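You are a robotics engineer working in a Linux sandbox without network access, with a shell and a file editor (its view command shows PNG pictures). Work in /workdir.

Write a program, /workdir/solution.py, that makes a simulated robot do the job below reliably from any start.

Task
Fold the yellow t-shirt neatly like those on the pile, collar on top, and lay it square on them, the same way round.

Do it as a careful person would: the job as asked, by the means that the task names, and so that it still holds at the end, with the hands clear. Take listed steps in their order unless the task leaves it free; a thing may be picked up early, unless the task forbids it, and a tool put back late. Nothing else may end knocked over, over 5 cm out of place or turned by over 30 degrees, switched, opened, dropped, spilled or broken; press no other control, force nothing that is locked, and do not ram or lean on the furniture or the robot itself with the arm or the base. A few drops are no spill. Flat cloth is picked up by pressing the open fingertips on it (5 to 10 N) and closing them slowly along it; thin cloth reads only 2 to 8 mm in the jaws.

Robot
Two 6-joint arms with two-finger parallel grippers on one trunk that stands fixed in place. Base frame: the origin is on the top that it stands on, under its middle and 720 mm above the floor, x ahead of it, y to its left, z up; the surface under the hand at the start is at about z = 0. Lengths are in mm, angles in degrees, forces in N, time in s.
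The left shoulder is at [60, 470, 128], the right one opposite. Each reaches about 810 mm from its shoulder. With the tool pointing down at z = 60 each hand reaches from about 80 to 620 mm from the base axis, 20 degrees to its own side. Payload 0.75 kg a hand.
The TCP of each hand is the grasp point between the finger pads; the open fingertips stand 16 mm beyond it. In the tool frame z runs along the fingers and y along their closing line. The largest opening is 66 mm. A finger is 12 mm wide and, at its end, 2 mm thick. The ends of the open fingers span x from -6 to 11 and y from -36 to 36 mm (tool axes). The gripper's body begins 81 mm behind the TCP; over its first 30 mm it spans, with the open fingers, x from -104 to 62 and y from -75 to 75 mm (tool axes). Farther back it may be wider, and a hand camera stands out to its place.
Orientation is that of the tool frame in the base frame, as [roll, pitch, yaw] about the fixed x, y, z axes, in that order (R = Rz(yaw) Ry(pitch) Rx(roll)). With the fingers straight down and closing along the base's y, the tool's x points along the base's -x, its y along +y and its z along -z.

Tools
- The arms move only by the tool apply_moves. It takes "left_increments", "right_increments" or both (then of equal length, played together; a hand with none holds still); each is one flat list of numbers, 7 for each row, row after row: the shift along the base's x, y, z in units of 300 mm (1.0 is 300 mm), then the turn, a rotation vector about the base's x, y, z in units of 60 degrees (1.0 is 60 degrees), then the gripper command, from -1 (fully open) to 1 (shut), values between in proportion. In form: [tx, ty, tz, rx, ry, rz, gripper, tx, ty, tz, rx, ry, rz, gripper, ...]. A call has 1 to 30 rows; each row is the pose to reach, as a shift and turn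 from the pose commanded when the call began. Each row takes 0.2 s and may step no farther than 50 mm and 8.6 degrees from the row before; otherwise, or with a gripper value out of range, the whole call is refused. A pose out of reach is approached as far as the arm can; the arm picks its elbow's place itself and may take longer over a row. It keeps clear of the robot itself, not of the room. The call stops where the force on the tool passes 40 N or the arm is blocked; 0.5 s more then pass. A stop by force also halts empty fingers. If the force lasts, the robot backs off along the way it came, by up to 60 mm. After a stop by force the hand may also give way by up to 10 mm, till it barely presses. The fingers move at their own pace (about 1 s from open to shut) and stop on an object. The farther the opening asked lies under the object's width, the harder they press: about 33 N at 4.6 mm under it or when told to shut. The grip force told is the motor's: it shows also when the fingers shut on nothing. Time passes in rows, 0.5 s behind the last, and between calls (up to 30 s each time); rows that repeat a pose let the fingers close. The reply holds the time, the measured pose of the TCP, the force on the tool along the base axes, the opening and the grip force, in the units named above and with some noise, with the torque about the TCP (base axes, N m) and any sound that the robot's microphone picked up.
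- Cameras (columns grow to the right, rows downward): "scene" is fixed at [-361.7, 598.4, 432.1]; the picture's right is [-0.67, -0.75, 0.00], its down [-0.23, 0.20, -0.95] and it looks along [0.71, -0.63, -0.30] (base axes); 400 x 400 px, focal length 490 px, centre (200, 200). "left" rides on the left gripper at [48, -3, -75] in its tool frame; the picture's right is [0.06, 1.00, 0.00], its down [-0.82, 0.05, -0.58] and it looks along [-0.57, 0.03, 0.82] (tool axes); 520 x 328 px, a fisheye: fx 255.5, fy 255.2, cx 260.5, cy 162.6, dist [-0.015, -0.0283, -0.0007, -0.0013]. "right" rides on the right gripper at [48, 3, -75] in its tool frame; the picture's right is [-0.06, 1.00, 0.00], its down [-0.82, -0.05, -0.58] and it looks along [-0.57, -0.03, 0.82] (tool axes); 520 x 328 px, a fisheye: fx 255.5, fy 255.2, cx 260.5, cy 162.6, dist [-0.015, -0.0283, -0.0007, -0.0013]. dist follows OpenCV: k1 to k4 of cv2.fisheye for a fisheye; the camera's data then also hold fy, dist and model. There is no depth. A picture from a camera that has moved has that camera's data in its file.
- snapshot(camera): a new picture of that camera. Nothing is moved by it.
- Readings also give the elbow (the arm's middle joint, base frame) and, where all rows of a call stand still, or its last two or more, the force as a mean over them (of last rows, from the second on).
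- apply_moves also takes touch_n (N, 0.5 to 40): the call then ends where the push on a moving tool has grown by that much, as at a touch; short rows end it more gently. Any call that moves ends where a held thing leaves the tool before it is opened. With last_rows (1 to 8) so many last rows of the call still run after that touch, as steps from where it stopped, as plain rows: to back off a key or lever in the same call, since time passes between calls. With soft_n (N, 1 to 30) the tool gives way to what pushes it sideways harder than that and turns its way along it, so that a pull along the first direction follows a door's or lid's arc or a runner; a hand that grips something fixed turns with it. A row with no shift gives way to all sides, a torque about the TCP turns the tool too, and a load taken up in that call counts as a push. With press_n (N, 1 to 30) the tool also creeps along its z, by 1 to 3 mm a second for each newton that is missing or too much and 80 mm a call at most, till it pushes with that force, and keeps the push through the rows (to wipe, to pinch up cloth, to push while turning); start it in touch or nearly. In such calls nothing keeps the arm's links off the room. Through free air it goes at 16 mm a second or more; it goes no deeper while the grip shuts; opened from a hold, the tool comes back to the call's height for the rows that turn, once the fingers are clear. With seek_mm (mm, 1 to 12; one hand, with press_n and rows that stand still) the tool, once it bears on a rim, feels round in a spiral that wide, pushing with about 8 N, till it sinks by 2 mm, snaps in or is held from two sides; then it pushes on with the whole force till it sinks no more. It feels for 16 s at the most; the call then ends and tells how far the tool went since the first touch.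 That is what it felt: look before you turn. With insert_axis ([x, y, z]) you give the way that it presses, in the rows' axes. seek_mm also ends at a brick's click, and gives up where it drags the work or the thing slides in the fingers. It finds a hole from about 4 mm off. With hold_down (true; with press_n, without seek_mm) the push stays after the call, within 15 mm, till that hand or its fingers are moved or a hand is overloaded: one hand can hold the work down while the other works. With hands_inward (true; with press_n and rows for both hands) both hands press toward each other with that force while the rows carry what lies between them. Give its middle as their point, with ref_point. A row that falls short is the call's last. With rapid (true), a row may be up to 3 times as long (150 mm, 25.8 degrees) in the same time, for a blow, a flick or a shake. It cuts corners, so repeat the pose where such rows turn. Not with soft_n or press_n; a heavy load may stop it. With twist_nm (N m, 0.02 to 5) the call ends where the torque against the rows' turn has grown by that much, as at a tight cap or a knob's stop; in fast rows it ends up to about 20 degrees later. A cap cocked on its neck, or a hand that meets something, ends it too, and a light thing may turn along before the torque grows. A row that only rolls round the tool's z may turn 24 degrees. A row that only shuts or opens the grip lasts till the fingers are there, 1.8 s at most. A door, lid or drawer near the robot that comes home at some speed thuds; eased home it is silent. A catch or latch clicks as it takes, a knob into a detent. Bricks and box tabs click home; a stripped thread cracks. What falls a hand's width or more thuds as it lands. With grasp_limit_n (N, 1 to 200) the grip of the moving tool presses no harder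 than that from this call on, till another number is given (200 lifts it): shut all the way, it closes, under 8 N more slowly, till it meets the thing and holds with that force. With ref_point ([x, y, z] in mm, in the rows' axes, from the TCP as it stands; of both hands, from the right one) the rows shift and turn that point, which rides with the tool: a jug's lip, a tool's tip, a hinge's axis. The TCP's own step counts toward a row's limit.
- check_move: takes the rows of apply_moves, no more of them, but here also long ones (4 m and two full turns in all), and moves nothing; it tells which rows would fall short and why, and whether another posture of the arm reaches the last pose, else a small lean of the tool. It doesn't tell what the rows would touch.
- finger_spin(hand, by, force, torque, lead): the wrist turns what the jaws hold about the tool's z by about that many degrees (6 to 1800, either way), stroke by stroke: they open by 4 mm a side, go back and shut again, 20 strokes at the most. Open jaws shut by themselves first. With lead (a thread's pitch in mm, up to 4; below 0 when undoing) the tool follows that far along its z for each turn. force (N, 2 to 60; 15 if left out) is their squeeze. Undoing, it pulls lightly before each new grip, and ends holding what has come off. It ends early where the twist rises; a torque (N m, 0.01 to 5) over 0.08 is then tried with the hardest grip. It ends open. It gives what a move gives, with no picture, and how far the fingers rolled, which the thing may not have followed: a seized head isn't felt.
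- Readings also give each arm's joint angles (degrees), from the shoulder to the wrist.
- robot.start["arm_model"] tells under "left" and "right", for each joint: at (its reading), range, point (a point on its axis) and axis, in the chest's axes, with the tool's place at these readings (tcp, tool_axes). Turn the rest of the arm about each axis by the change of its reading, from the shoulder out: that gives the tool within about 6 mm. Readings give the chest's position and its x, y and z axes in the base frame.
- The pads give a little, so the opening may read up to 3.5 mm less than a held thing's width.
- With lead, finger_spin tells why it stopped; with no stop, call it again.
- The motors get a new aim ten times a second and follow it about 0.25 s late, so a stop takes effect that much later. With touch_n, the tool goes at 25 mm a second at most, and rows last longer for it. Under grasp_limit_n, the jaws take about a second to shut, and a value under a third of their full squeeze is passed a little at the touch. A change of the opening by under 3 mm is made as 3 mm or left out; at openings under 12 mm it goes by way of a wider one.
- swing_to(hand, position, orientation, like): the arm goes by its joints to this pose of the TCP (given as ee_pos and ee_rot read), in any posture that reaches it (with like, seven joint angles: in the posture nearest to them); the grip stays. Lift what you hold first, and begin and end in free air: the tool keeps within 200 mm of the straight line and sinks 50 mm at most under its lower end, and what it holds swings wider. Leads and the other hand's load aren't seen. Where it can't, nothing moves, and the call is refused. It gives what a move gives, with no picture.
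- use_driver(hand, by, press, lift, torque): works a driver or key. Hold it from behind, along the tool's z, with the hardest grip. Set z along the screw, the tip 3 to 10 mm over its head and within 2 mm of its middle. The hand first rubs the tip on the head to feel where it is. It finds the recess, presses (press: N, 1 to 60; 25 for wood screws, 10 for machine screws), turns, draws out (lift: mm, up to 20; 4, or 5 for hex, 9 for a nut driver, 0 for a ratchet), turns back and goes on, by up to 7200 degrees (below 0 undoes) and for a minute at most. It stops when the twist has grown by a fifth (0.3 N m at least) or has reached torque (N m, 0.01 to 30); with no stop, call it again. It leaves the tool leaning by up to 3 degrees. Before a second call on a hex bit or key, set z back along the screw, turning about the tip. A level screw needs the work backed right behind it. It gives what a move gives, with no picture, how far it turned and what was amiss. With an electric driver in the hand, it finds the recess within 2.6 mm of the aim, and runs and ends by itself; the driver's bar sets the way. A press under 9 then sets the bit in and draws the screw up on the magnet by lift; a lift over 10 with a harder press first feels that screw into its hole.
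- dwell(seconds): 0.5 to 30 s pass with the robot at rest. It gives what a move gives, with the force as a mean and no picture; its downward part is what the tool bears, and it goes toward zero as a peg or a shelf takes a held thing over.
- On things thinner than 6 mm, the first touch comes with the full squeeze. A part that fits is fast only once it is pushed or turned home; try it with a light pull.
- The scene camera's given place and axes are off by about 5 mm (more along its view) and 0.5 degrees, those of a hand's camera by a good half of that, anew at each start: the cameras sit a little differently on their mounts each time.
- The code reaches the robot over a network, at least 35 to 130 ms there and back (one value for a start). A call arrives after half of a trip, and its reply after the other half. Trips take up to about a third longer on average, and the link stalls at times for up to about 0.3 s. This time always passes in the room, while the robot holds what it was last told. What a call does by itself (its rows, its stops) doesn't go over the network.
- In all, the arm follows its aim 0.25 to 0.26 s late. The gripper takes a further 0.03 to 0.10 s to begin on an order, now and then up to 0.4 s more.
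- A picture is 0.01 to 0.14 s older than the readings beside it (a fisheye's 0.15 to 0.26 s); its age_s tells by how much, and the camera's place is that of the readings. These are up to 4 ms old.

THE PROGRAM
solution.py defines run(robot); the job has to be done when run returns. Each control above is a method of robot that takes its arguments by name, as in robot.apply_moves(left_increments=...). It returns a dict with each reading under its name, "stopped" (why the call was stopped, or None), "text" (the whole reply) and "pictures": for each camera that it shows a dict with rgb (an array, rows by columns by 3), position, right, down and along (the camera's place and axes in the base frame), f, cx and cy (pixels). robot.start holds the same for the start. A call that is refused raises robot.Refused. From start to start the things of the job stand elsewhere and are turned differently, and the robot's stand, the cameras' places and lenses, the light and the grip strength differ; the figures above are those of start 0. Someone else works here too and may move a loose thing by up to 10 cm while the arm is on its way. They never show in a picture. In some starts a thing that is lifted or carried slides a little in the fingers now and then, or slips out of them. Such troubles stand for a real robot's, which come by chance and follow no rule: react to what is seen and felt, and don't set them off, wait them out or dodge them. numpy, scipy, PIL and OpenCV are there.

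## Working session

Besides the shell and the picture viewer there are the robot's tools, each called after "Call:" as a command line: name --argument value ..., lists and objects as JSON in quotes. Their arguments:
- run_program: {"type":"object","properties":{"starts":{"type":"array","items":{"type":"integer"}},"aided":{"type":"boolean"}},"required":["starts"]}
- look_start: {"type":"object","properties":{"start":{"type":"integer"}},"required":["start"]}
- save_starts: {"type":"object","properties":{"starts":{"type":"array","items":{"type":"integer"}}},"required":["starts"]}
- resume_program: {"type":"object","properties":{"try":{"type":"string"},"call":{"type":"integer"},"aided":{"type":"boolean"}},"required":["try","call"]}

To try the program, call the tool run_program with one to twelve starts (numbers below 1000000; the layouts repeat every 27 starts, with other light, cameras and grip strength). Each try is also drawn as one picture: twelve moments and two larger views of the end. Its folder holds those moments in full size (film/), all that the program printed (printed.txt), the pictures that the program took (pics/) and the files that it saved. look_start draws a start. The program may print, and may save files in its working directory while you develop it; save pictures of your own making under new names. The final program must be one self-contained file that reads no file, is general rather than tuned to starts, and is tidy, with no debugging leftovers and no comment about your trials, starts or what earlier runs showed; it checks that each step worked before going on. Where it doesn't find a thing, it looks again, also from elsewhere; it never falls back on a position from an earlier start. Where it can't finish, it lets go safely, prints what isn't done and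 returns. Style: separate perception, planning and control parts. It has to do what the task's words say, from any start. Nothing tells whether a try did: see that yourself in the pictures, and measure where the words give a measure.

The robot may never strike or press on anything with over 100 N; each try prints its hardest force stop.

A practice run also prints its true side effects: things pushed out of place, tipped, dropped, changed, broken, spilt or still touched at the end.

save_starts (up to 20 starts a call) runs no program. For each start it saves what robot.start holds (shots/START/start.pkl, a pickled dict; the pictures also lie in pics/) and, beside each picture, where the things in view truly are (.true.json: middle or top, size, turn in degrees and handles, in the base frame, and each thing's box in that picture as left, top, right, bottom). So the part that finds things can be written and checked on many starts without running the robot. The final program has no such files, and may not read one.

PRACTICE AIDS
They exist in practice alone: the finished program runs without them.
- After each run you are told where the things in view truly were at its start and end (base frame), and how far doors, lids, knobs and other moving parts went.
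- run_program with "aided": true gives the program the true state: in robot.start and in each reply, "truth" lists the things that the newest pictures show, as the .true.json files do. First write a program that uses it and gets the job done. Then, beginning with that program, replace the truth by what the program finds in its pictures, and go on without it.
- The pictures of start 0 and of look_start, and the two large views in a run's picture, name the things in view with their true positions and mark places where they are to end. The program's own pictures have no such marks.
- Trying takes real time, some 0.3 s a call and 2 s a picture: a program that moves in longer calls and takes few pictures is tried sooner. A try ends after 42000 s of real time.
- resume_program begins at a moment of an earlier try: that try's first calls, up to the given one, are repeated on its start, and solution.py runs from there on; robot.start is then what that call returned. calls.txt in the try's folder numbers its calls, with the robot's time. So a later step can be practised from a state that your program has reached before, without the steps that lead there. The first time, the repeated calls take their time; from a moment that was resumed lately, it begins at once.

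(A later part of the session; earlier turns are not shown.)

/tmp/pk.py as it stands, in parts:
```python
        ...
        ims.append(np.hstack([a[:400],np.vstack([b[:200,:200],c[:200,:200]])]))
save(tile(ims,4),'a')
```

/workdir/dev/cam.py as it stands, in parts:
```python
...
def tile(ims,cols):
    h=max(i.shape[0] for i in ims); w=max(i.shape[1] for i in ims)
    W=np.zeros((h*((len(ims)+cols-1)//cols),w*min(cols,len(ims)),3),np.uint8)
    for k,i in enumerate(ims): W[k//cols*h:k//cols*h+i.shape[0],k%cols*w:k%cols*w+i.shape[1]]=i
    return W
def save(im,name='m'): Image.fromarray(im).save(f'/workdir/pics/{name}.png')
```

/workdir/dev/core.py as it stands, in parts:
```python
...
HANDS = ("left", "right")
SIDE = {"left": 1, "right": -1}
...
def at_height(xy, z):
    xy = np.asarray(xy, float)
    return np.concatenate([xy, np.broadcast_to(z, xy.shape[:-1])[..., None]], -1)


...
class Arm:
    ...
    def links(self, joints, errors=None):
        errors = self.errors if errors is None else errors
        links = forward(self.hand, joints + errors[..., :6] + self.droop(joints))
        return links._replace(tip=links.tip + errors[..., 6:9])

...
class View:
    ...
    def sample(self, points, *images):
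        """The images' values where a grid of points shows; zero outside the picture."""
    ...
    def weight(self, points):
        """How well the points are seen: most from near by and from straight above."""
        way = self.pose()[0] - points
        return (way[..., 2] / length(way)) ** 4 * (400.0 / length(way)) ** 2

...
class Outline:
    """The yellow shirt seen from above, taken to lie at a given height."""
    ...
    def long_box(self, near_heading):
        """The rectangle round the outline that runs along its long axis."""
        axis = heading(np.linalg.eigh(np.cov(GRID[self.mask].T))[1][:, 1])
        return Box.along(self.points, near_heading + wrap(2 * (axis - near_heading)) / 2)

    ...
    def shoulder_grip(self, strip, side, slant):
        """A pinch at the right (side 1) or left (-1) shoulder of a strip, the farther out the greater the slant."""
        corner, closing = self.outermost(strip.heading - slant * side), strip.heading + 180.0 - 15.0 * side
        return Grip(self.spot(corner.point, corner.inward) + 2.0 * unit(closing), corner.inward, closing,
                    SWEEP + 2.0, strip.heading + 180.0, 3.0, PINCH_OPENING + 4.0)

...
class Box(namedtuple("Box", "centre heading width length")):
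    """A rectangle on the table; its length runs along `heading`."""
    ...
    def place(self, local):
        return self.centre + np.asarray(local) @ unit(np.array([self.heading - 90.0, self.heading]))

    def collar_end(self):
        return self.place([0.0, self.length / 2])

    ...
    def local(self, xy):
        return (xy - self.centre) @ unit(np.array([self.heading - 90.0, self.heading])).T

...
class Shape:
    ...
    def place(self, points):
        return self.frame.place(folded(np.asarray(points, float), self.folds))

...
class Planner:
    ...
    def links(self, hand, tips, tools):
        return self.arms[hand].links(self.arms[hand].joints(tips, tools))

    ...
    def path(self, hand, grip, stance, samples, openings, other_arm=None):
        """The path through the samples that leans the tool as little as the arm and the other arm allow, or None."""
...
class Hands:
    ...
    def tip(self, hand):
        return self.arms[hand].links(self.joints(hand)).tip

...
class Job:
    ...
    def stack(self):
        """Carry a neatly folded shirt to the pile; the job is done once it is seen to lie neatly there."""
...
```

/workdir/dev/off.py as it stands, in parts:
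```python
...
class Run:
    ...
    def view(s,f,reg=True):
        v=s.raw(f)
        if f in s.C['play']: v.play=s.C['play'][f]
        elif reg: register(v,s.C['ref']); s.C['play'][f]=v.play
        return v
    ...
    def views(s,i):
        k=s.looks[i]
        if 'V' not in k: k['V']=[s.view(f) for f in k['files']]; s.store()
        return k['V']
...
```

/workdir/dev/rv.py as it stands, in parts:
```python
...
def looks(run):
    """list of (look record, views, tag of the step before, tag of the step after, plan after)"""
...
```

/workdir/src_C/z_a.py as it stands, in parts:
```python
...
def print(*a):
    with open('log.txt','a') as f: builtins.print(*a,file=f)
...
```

View /workdir/pics/b.png

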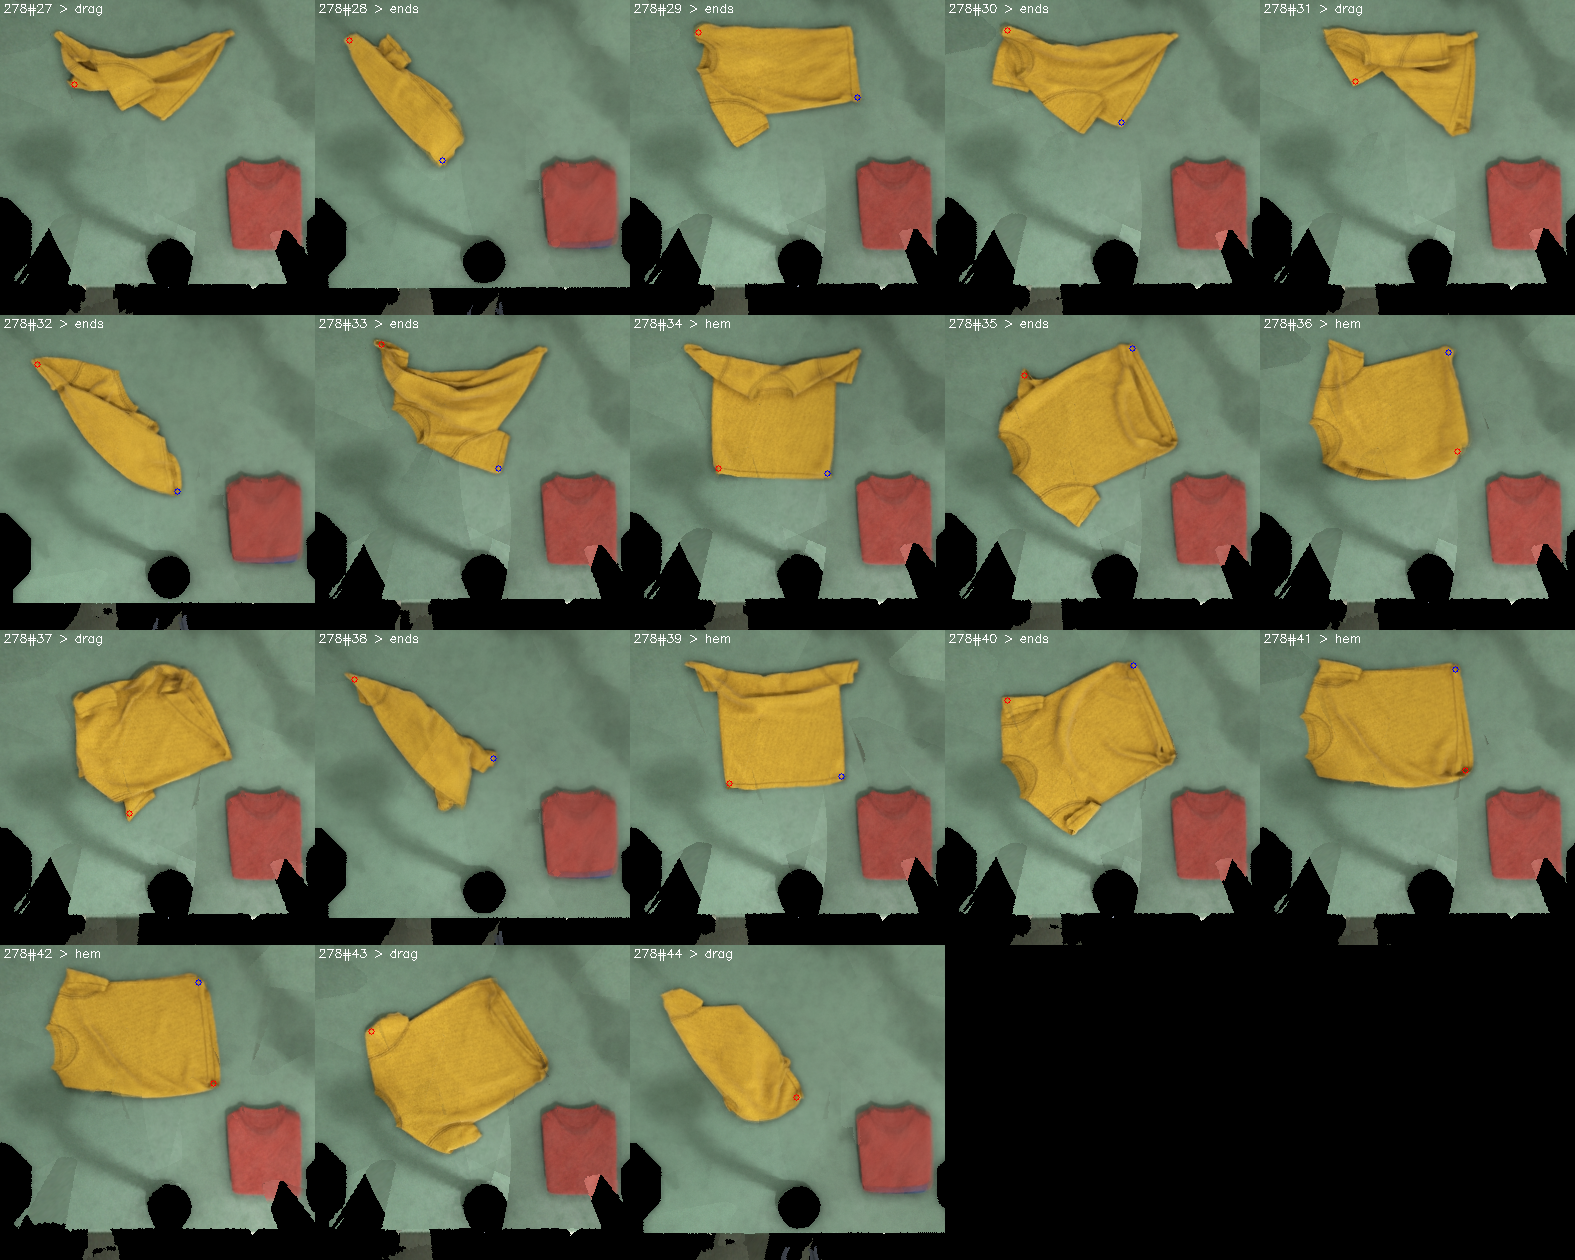

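View /workdir/pics/c.png

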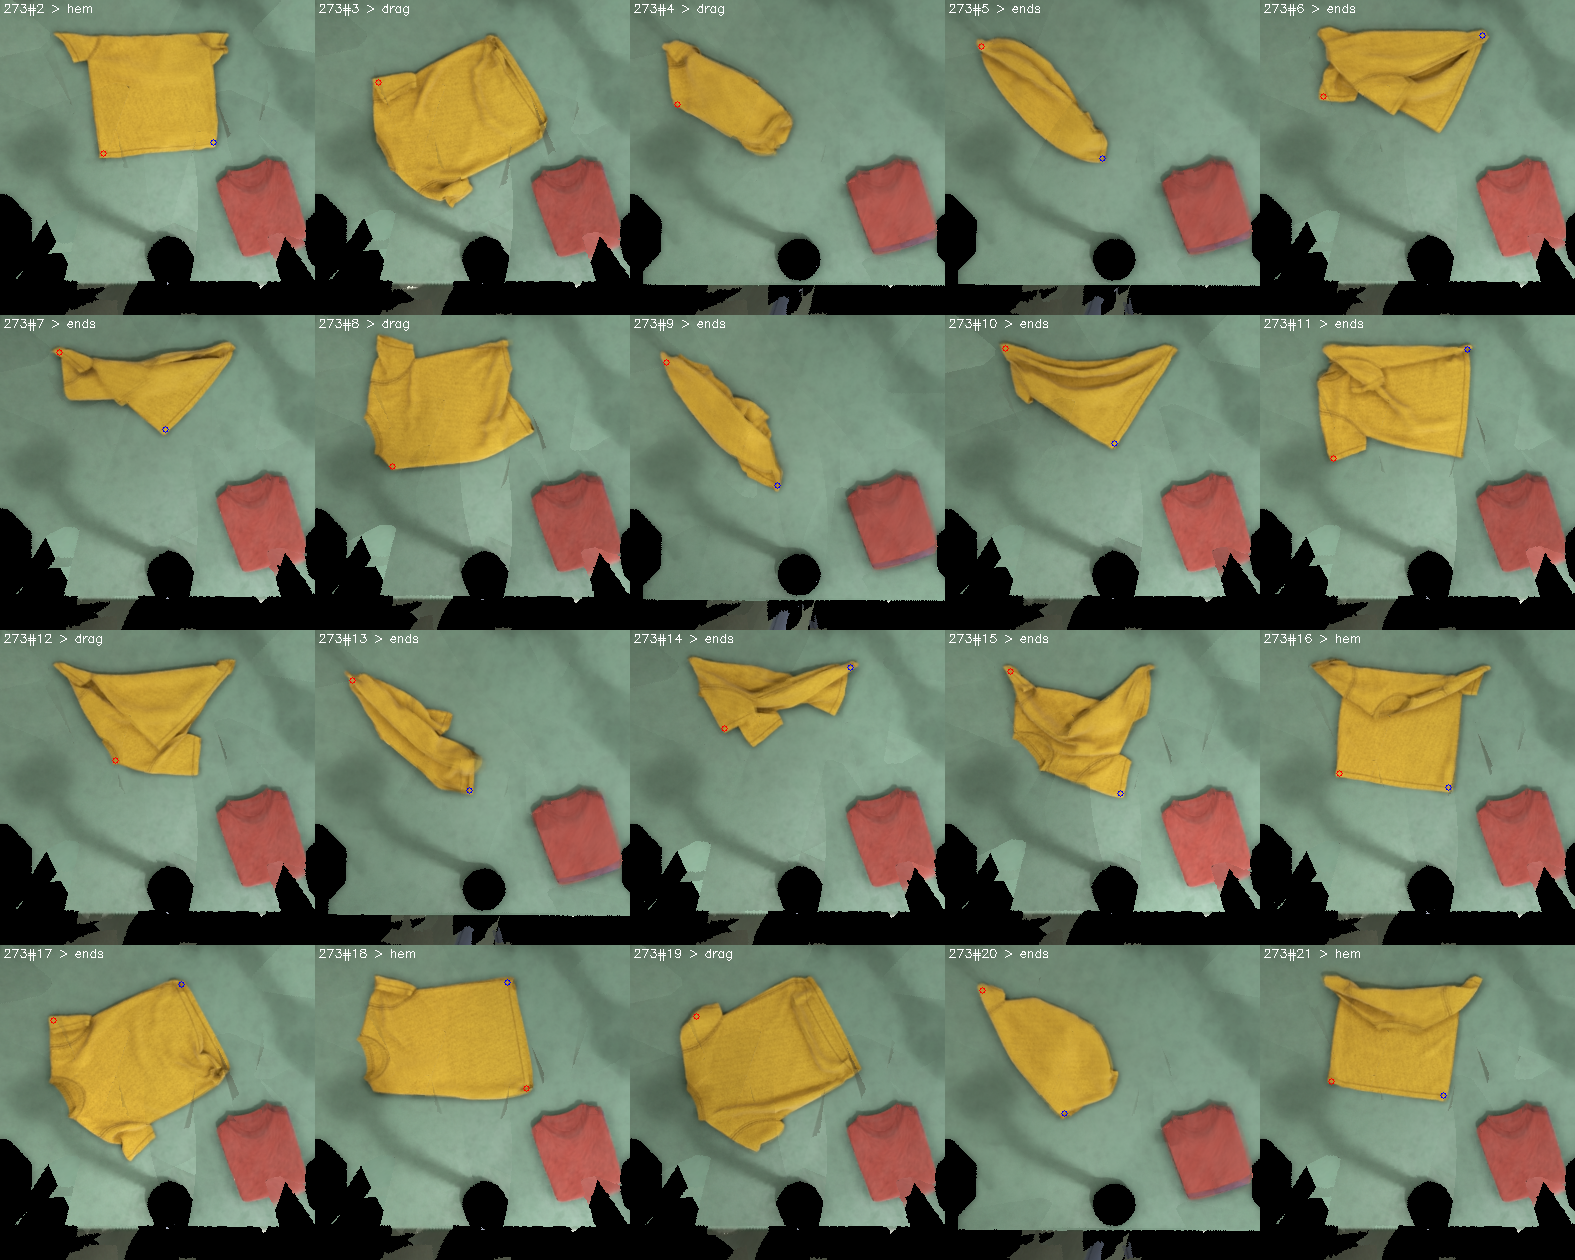

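View /workdir/pics/d.png

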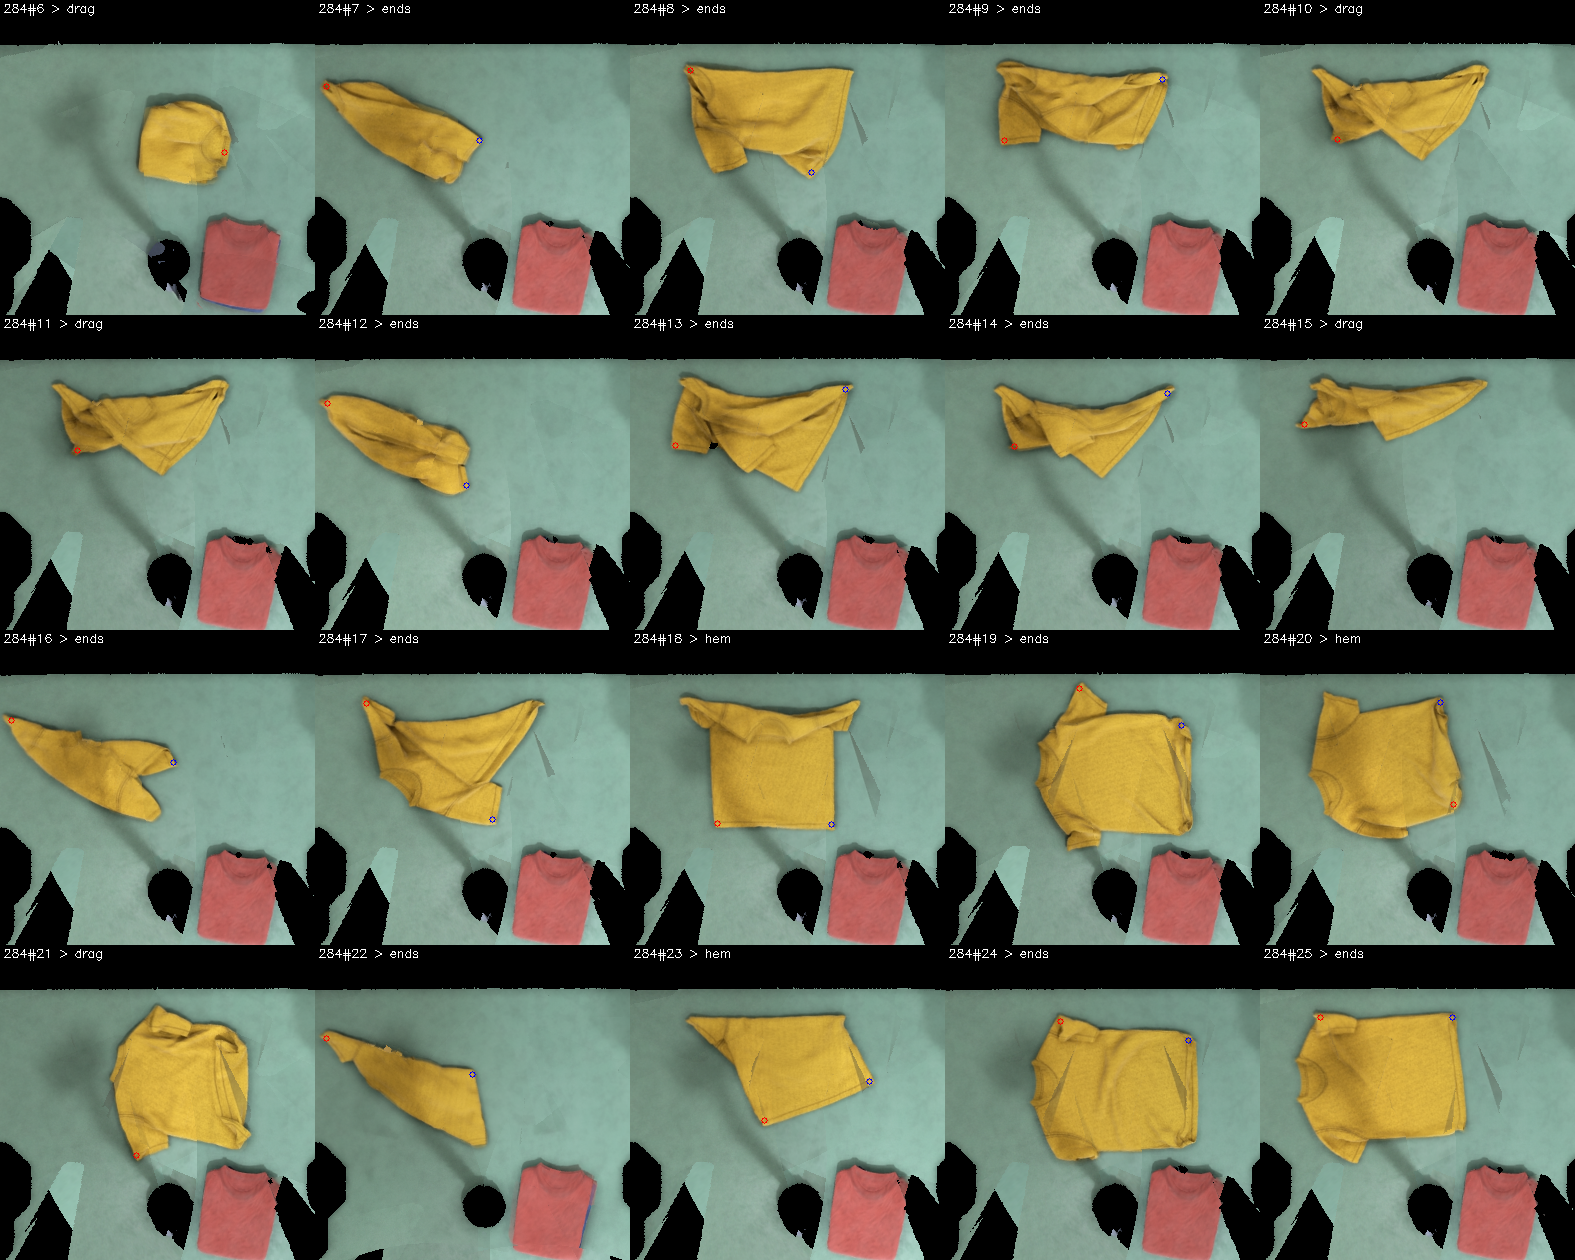

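View /workdir/pics/e.png

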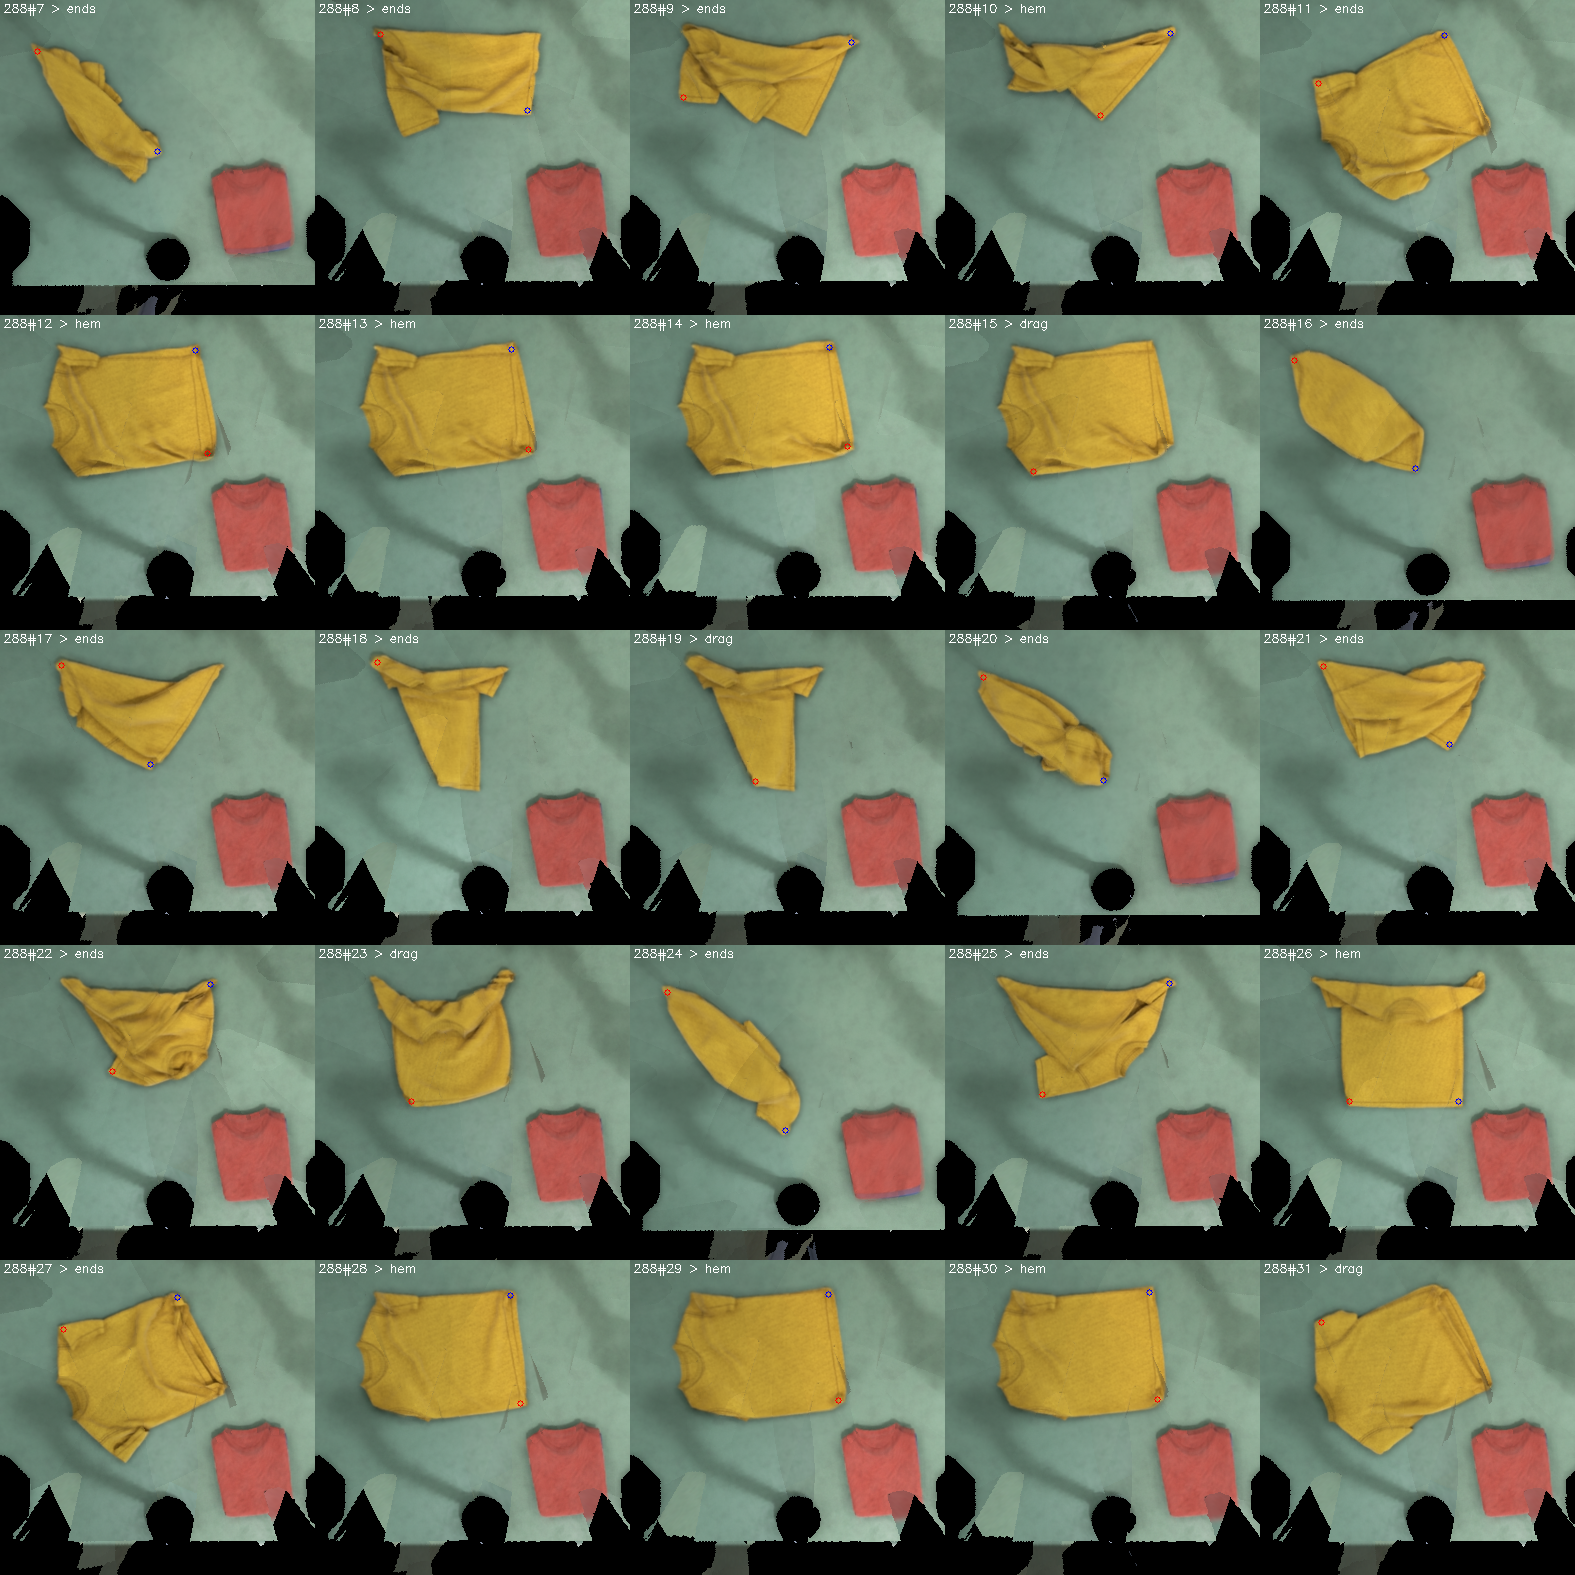

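```bash
cd /workdir/dev; export OMP_NUM_THREADS=1; sed -e "s/save(tile(ims,4),'a')/import os; save(tile(ims,4),os.environ.get('OUT','a'))/" -i /tmp/pk.py; (OUT=b python3 /tmp/pk.py 38 273 274 276 278 280 281 & OUT=c python3 /tmp/pk.py 38 283 284 286 288 290 293; wait)
```

```text
(no output)
```

View /workdir/pics/b.png

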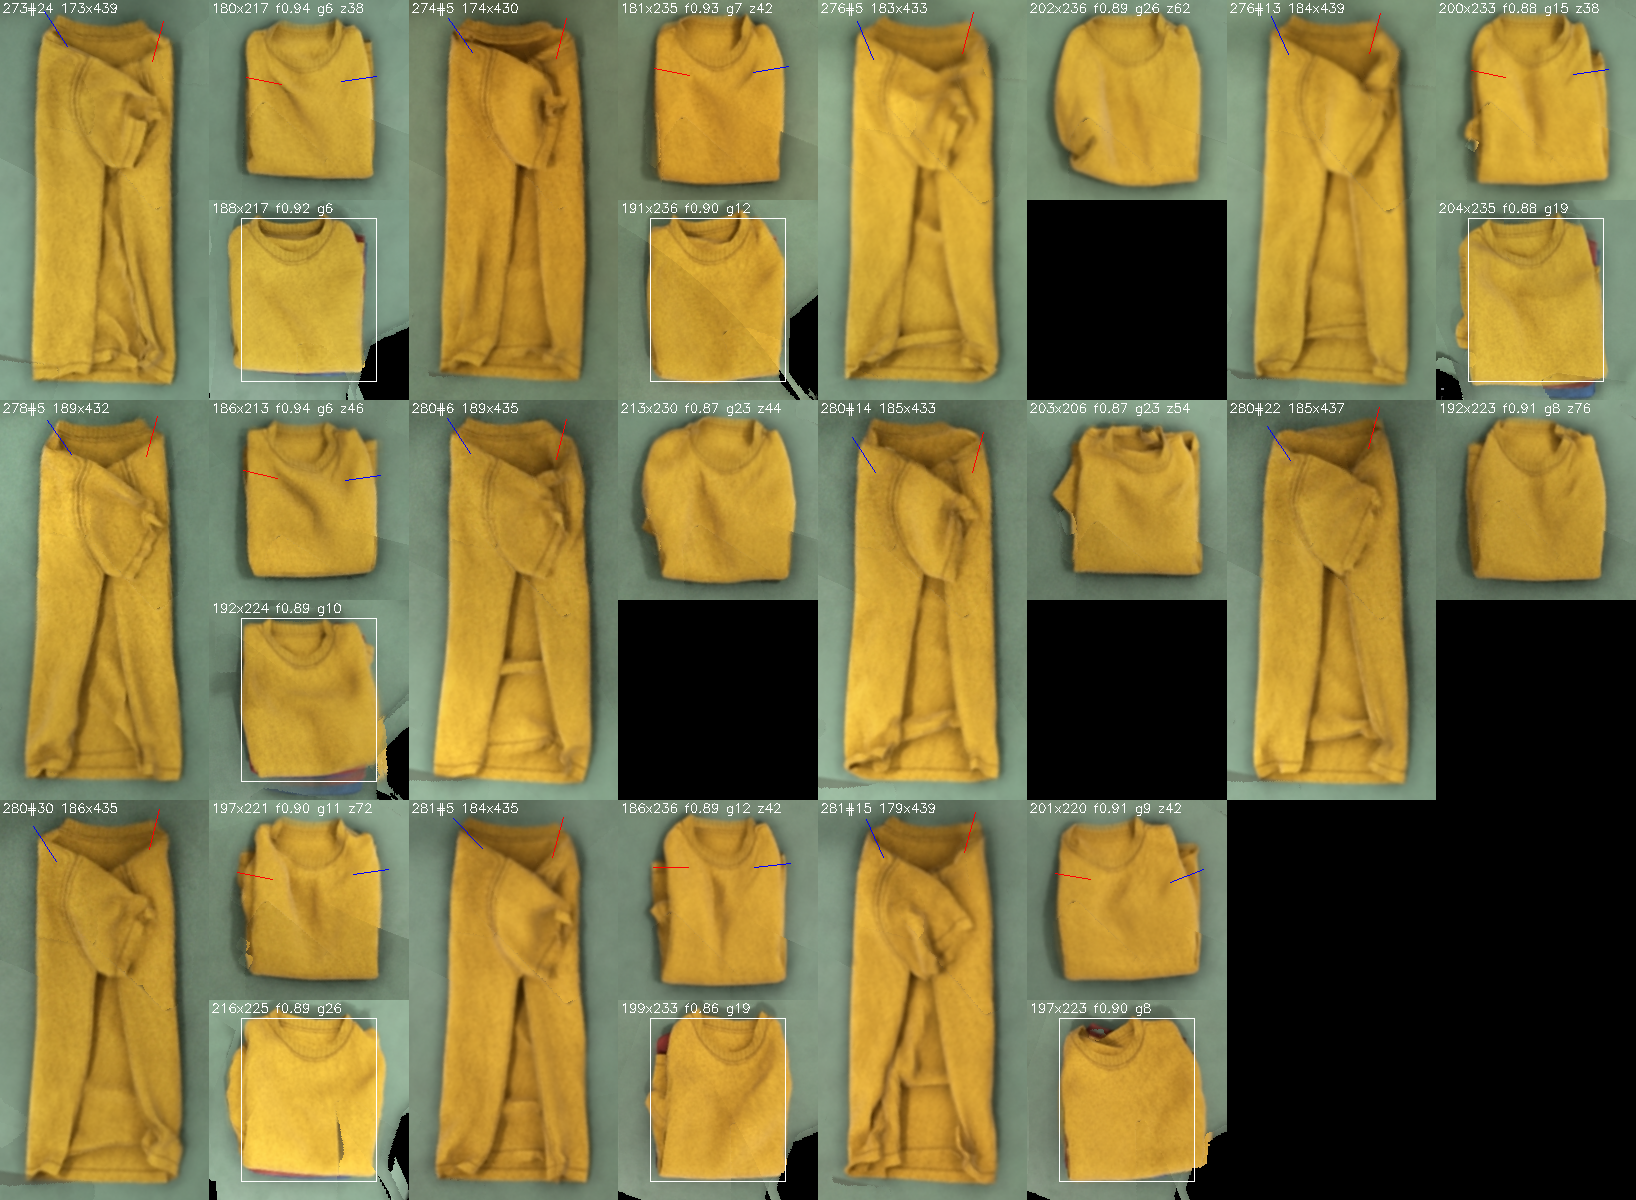

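View /workdir/pics/c.png

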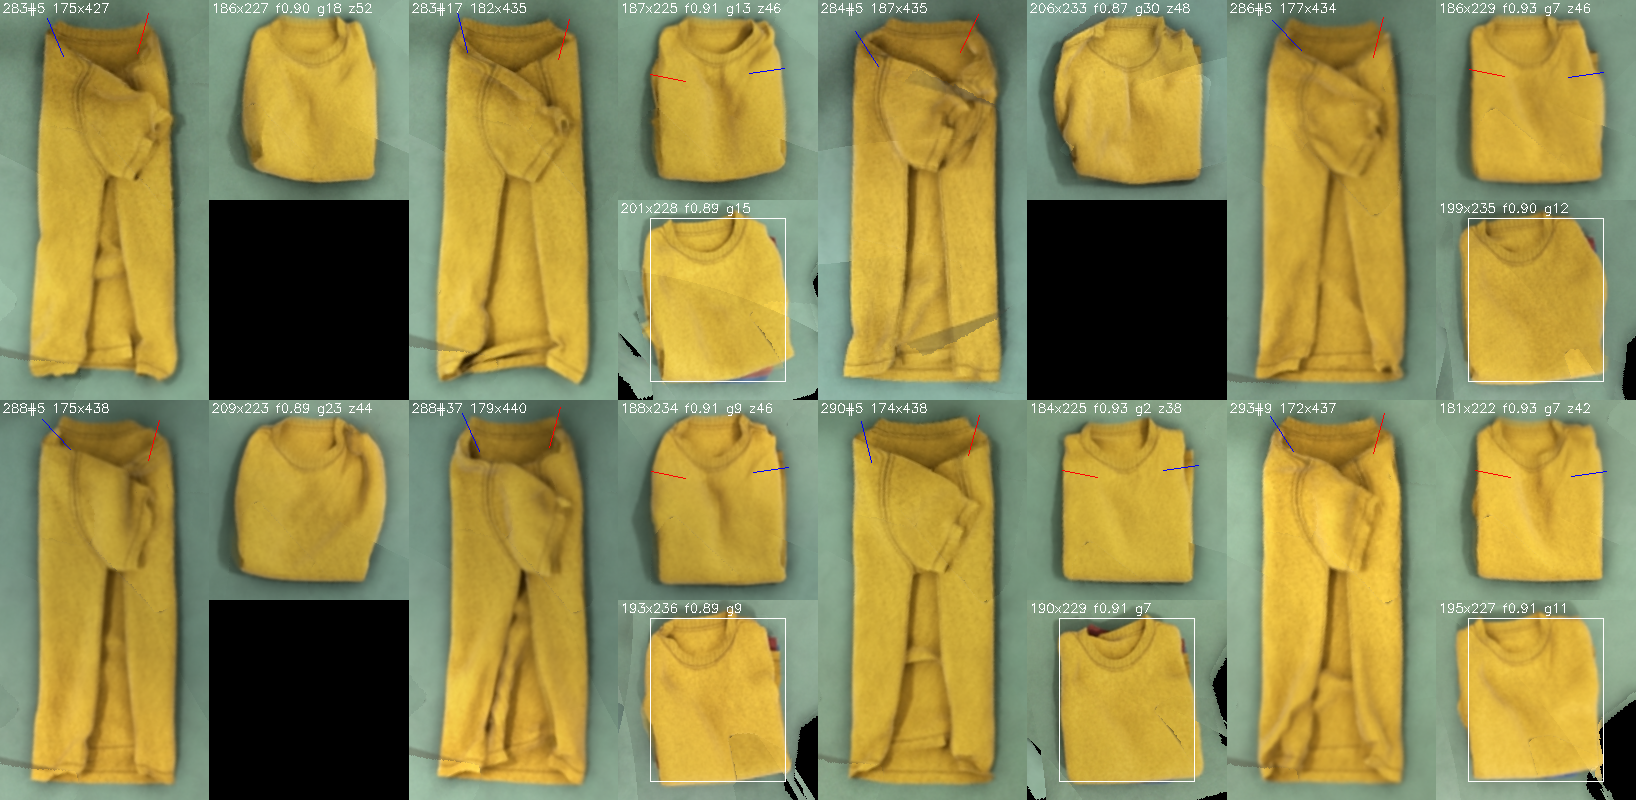

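```bash
cd /workdir/dev; export OMP_NUM_THREADS=1; cat > /tmp/sh.py <<'E'
import sys; sys.path.insert(0,'/workdir/dev')
from off import *
import pickle
def up(V,B,h,x0,x1,y0,y1,res):
    X,Y=np.meshgrid(np.arange(x0,x1,res),np.arange(y1,y0,-res)); P=at_height(B.place(np.stack([X,Y],-1)),h); acc=tot=0
    for v in V:
        rgb,o=v.sample(P,v.picture['rgb'],v.open); w=(v.weight(P)**6*(o>.99))[...,None]; acc=acc+rgb*w; tot=tot+w
    return np.ascontiguousarray((acc/(tot+1e-30)).astype(np.uint8)),lambda l:(int((l[0]-x0)/res),int((y1-l[1])/res))
CASES={'good':[(273,24),(274,5),(278,5),(286,5),(290,5),(293,9),(288,37),(283,17),(281,15)],'bad':[(276,5),(276,13),(280,6),(280,14),(280,22),(280,30),(281,5),(283,5),(284,5),(288,5)]}
k=sys.argv[1]; ims=[]
for st,i in CASES[k]:
    R=Run(38,st); V=R.views(i); O=Outline(V,8.); S=O.long_box(R.placement.frame.heading); T=Box(S.collar_end(),S.heading,0,0)
    a,px=up(V,T,12,-115,115,-170,25,.6); a=np.clip((a.astype(float)-60)*1.35+40,0,255).astype(np.uint8); t=''
    for h in HANDS:
        g=O.shoulder_grip(S,SIDE[h],45.); t+=f' {h[0]}{T.local(g.point).round()}'
    for f in R.looks[i]['hover']:
        v=R.view(f,False); L=R.arms[f[1]].links(v.joints); c=L.tip[:2]; y=L.tool[:2,1]; x=L.tool[:2,0]; col=(255,0,0) if f[1]=='left' else (0,0,255)
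        for s in (1,-1): cv2.line(a,px(T.local(c+s*25*y-6*x)),px(T.local(c+s*25*y+6*x)),col,2)
        t+=f' lean{np.degrees(np.arccos(-L.tool[2,2])):.0f}'
    cv2.putText(a,f'{st}#{i} {S.width:.0f}',(2,14),0,.5,(255,255,255)); ims.append(a); print(k,st,i,t)
save(tile(ims,4),sys.argv[2])
E
python3 /tmp/sh.py good b & python3 /tmp/sh.py bad c; wait
```

```text
good 273 24  l[ 67. -31.] r[-56. -15.] lean3 lean40
good 274 5  l[ 59. -21.] r[-59. -16.] lean3 lean41
good 278 5  l[ 57. -20.] r[-52. -17.] lean3 lean40
good 286 5  l[ 57. -21.] r[-48. -16.] lean3 lean41
good 290 5  l[ 65. -23.] r[-68. -25.] lean8 lean41
good 293 9  l[ 60. -21.] r[-55. -17.] lean3 lean41
good 288 37  l[ 50. -15.] r[-49. -17.] lean3 lean41
good 283 17  l[ 63. -26.] r[-57. -15.] lean3 lean41
good 281 15  l[ 59. -18.] r[-54. -22.] lean3 lean41
bad 276 5  l[ 57. -18.] r[-65. -21.] lean3 lean41
bad 276 13  l[ 57. -22.] r[-58. -20.] lean3 lean40
bad 280 6  l[ 60. -27.] r[-61. -18.] lean8 lean40
bad 280 14  l[ 59. -25.] r[-55. -15.] lean8 lean41
bad 280 22  l[ 51. -14.] r[-57. -28.] lean3 lean41
bad 280 30  l[ 63. -19.] r[-65. -27.] lean3 lean41
bad 281 5  l[ 57. -23.] r[-51. -15.] lean3 lean40
bad 283 5  l[ 51. -17.] r[-56. -15.] lean3 lean41
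bad 284 5  l[ 59. -18.] r[-61. -27.] lean3 lean41
bad 288 5  l[ 62. -29.] r[-52. -16.] lean3 lean40
```

View /workdir/pics/b.png

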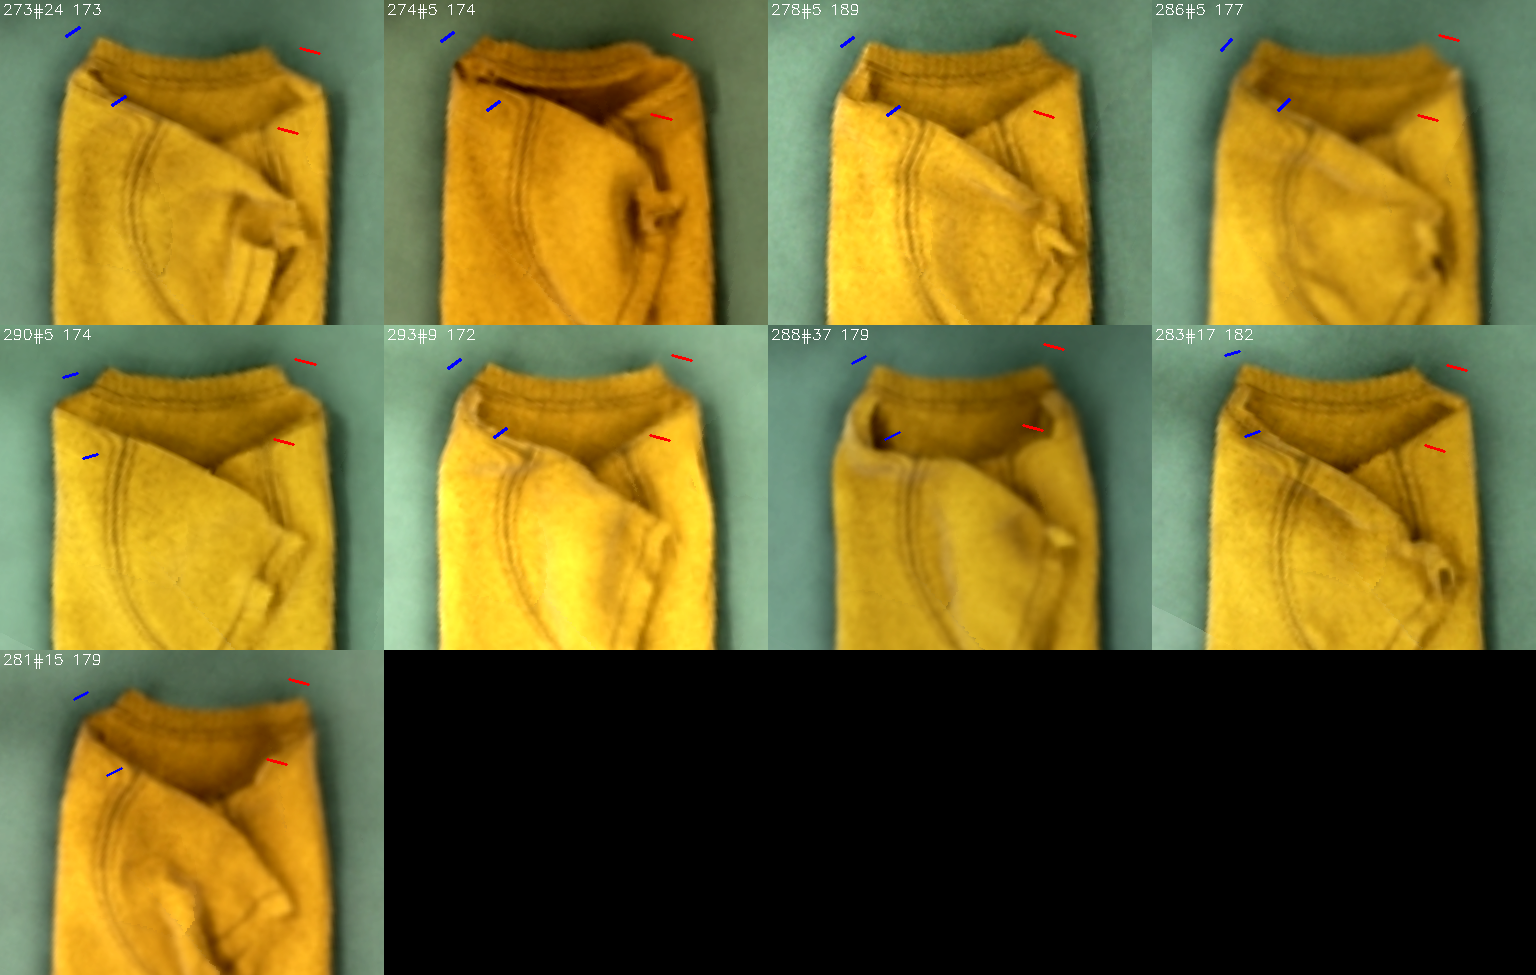

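View /workdir/pics/c.png

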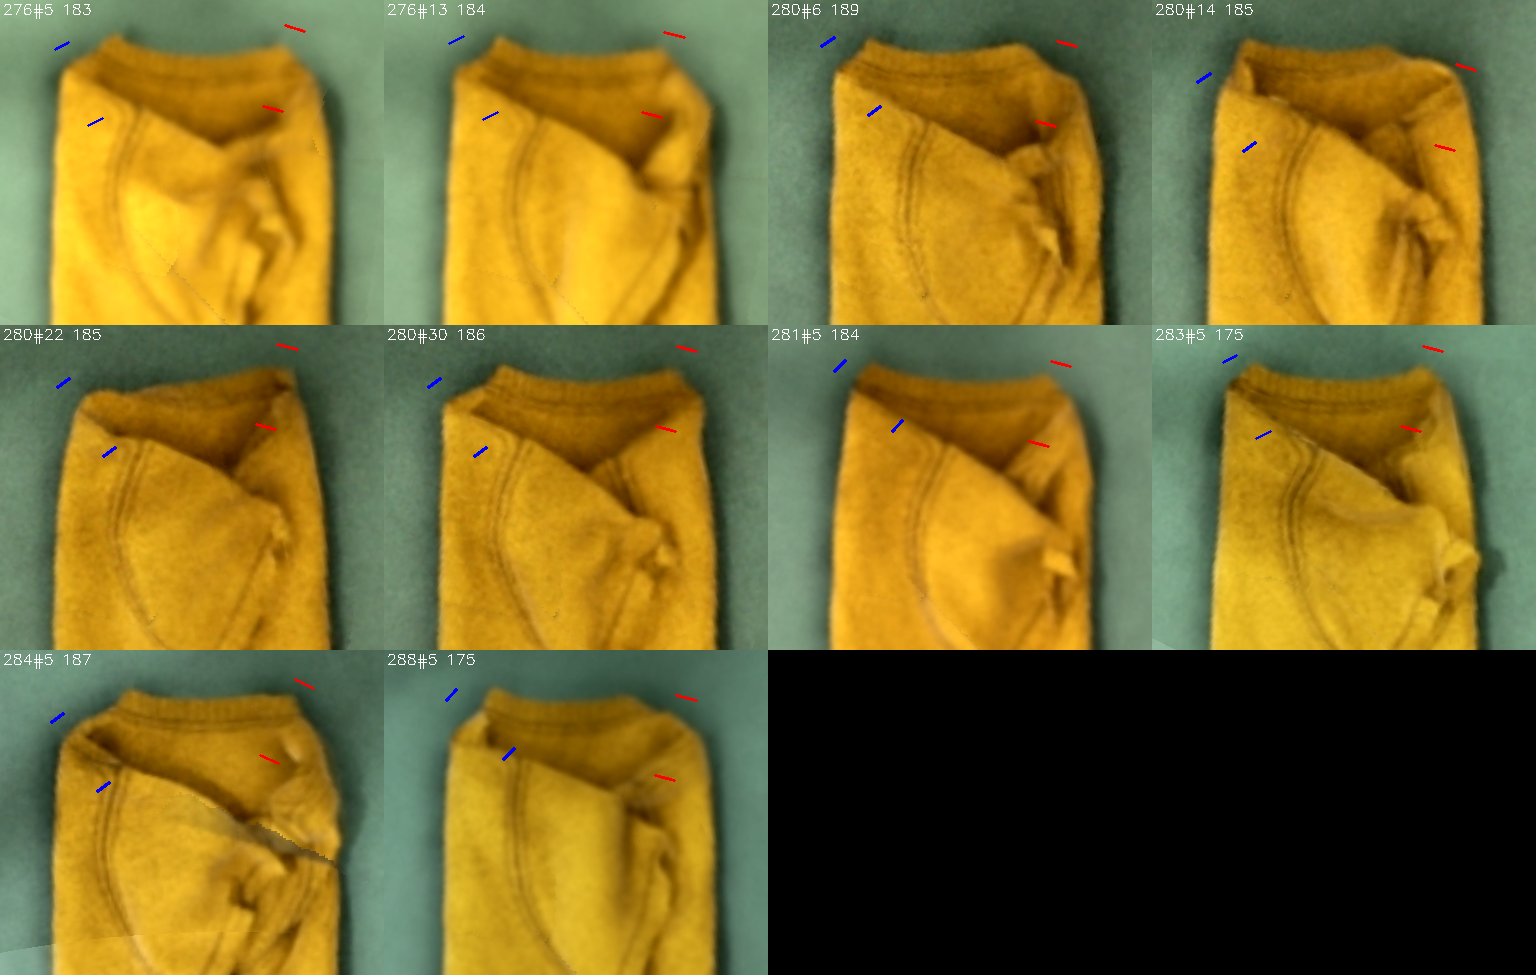

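```bash
cd /workdir/dev; export OMP_NUM_THREADS=1; cat > /tmp/sh2.py <<'E'
import sys; sys.path.insert(0,'/workdir/dev')
from off import *
def up(V,B,h,x0,x1,y0,y1,res):
    X,Y=np.meshgrid(np.arange(x0,x1,res),np.arange(y1,y0,-res)); P=at_height(B.place(np.stack([X,Y],-1)),h); acc=tot=0
    for v in V:
        rgb,o=v.sample(P,v.picture['rgb'],v.open); w=(v.weight(P)**6*(o>.99))[...,None]; acc=acc+rgb*w; tot=tot+w
    a=(acc/(tot+1e-30)); return np.ascontiguousarray(np.clip((a-60)*1.35+40,0,255).astype(np.uint8)),lambda l:(int((l[0]-x0)/res),int((y1-l[1])/res))
CASES={'good':[(273,24),(274,5),(278,5),(286,5),(290,5),(293,9),(288,37),(283,17),(281,15)],'bad':[(276,5),(276,13),(280,6),(280,14),(280,22),(280,30),(281,5),(283,5),(284,5),(288,5)]}
k=sys.argv[1]; ims=[]
for st,i in CASES[k]:
    R=Run(38,st); O=Outline(R.views(i),8.); S=O.long_box(R.placement.frame.heading); T=Box(S.collar_end(),S.heading,0,0); row=[]
    for j,(x0,x1) in ((i-2,(-20,290)),(i-1,(-130,120)),(i,(-110,110))):
        a,px=up(R.views(j),T,8,x0,x1,-215,25,1.0)
        for f in R.looks[j]['hover']:
            if f[1]=='left':
                v=R.view(f,False); L=R.arms[f[1]].links(v.joints); c=L.tip[:2]; y=L.tool[:2,1]; x=L.tool[:2,0]
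                for s in (1,-1): cv2.line(a,px(T.local(c+s*23*y-6*x)),px(T.local(c+s*23*y+6*x)),(255,0,0),2)
        row.append(a)
    a=np.hstack(row); cv2.putText(a,f'{st}#{i}',(2,14),0,.5,(255,255,255)); ims.append(a)
save(tile(ims,2),sys.argv[2])
E
python3 /tmp/sh2.py good b & python3 /tmp/sh2.py bad c; wait
```

```text
(no output)
```

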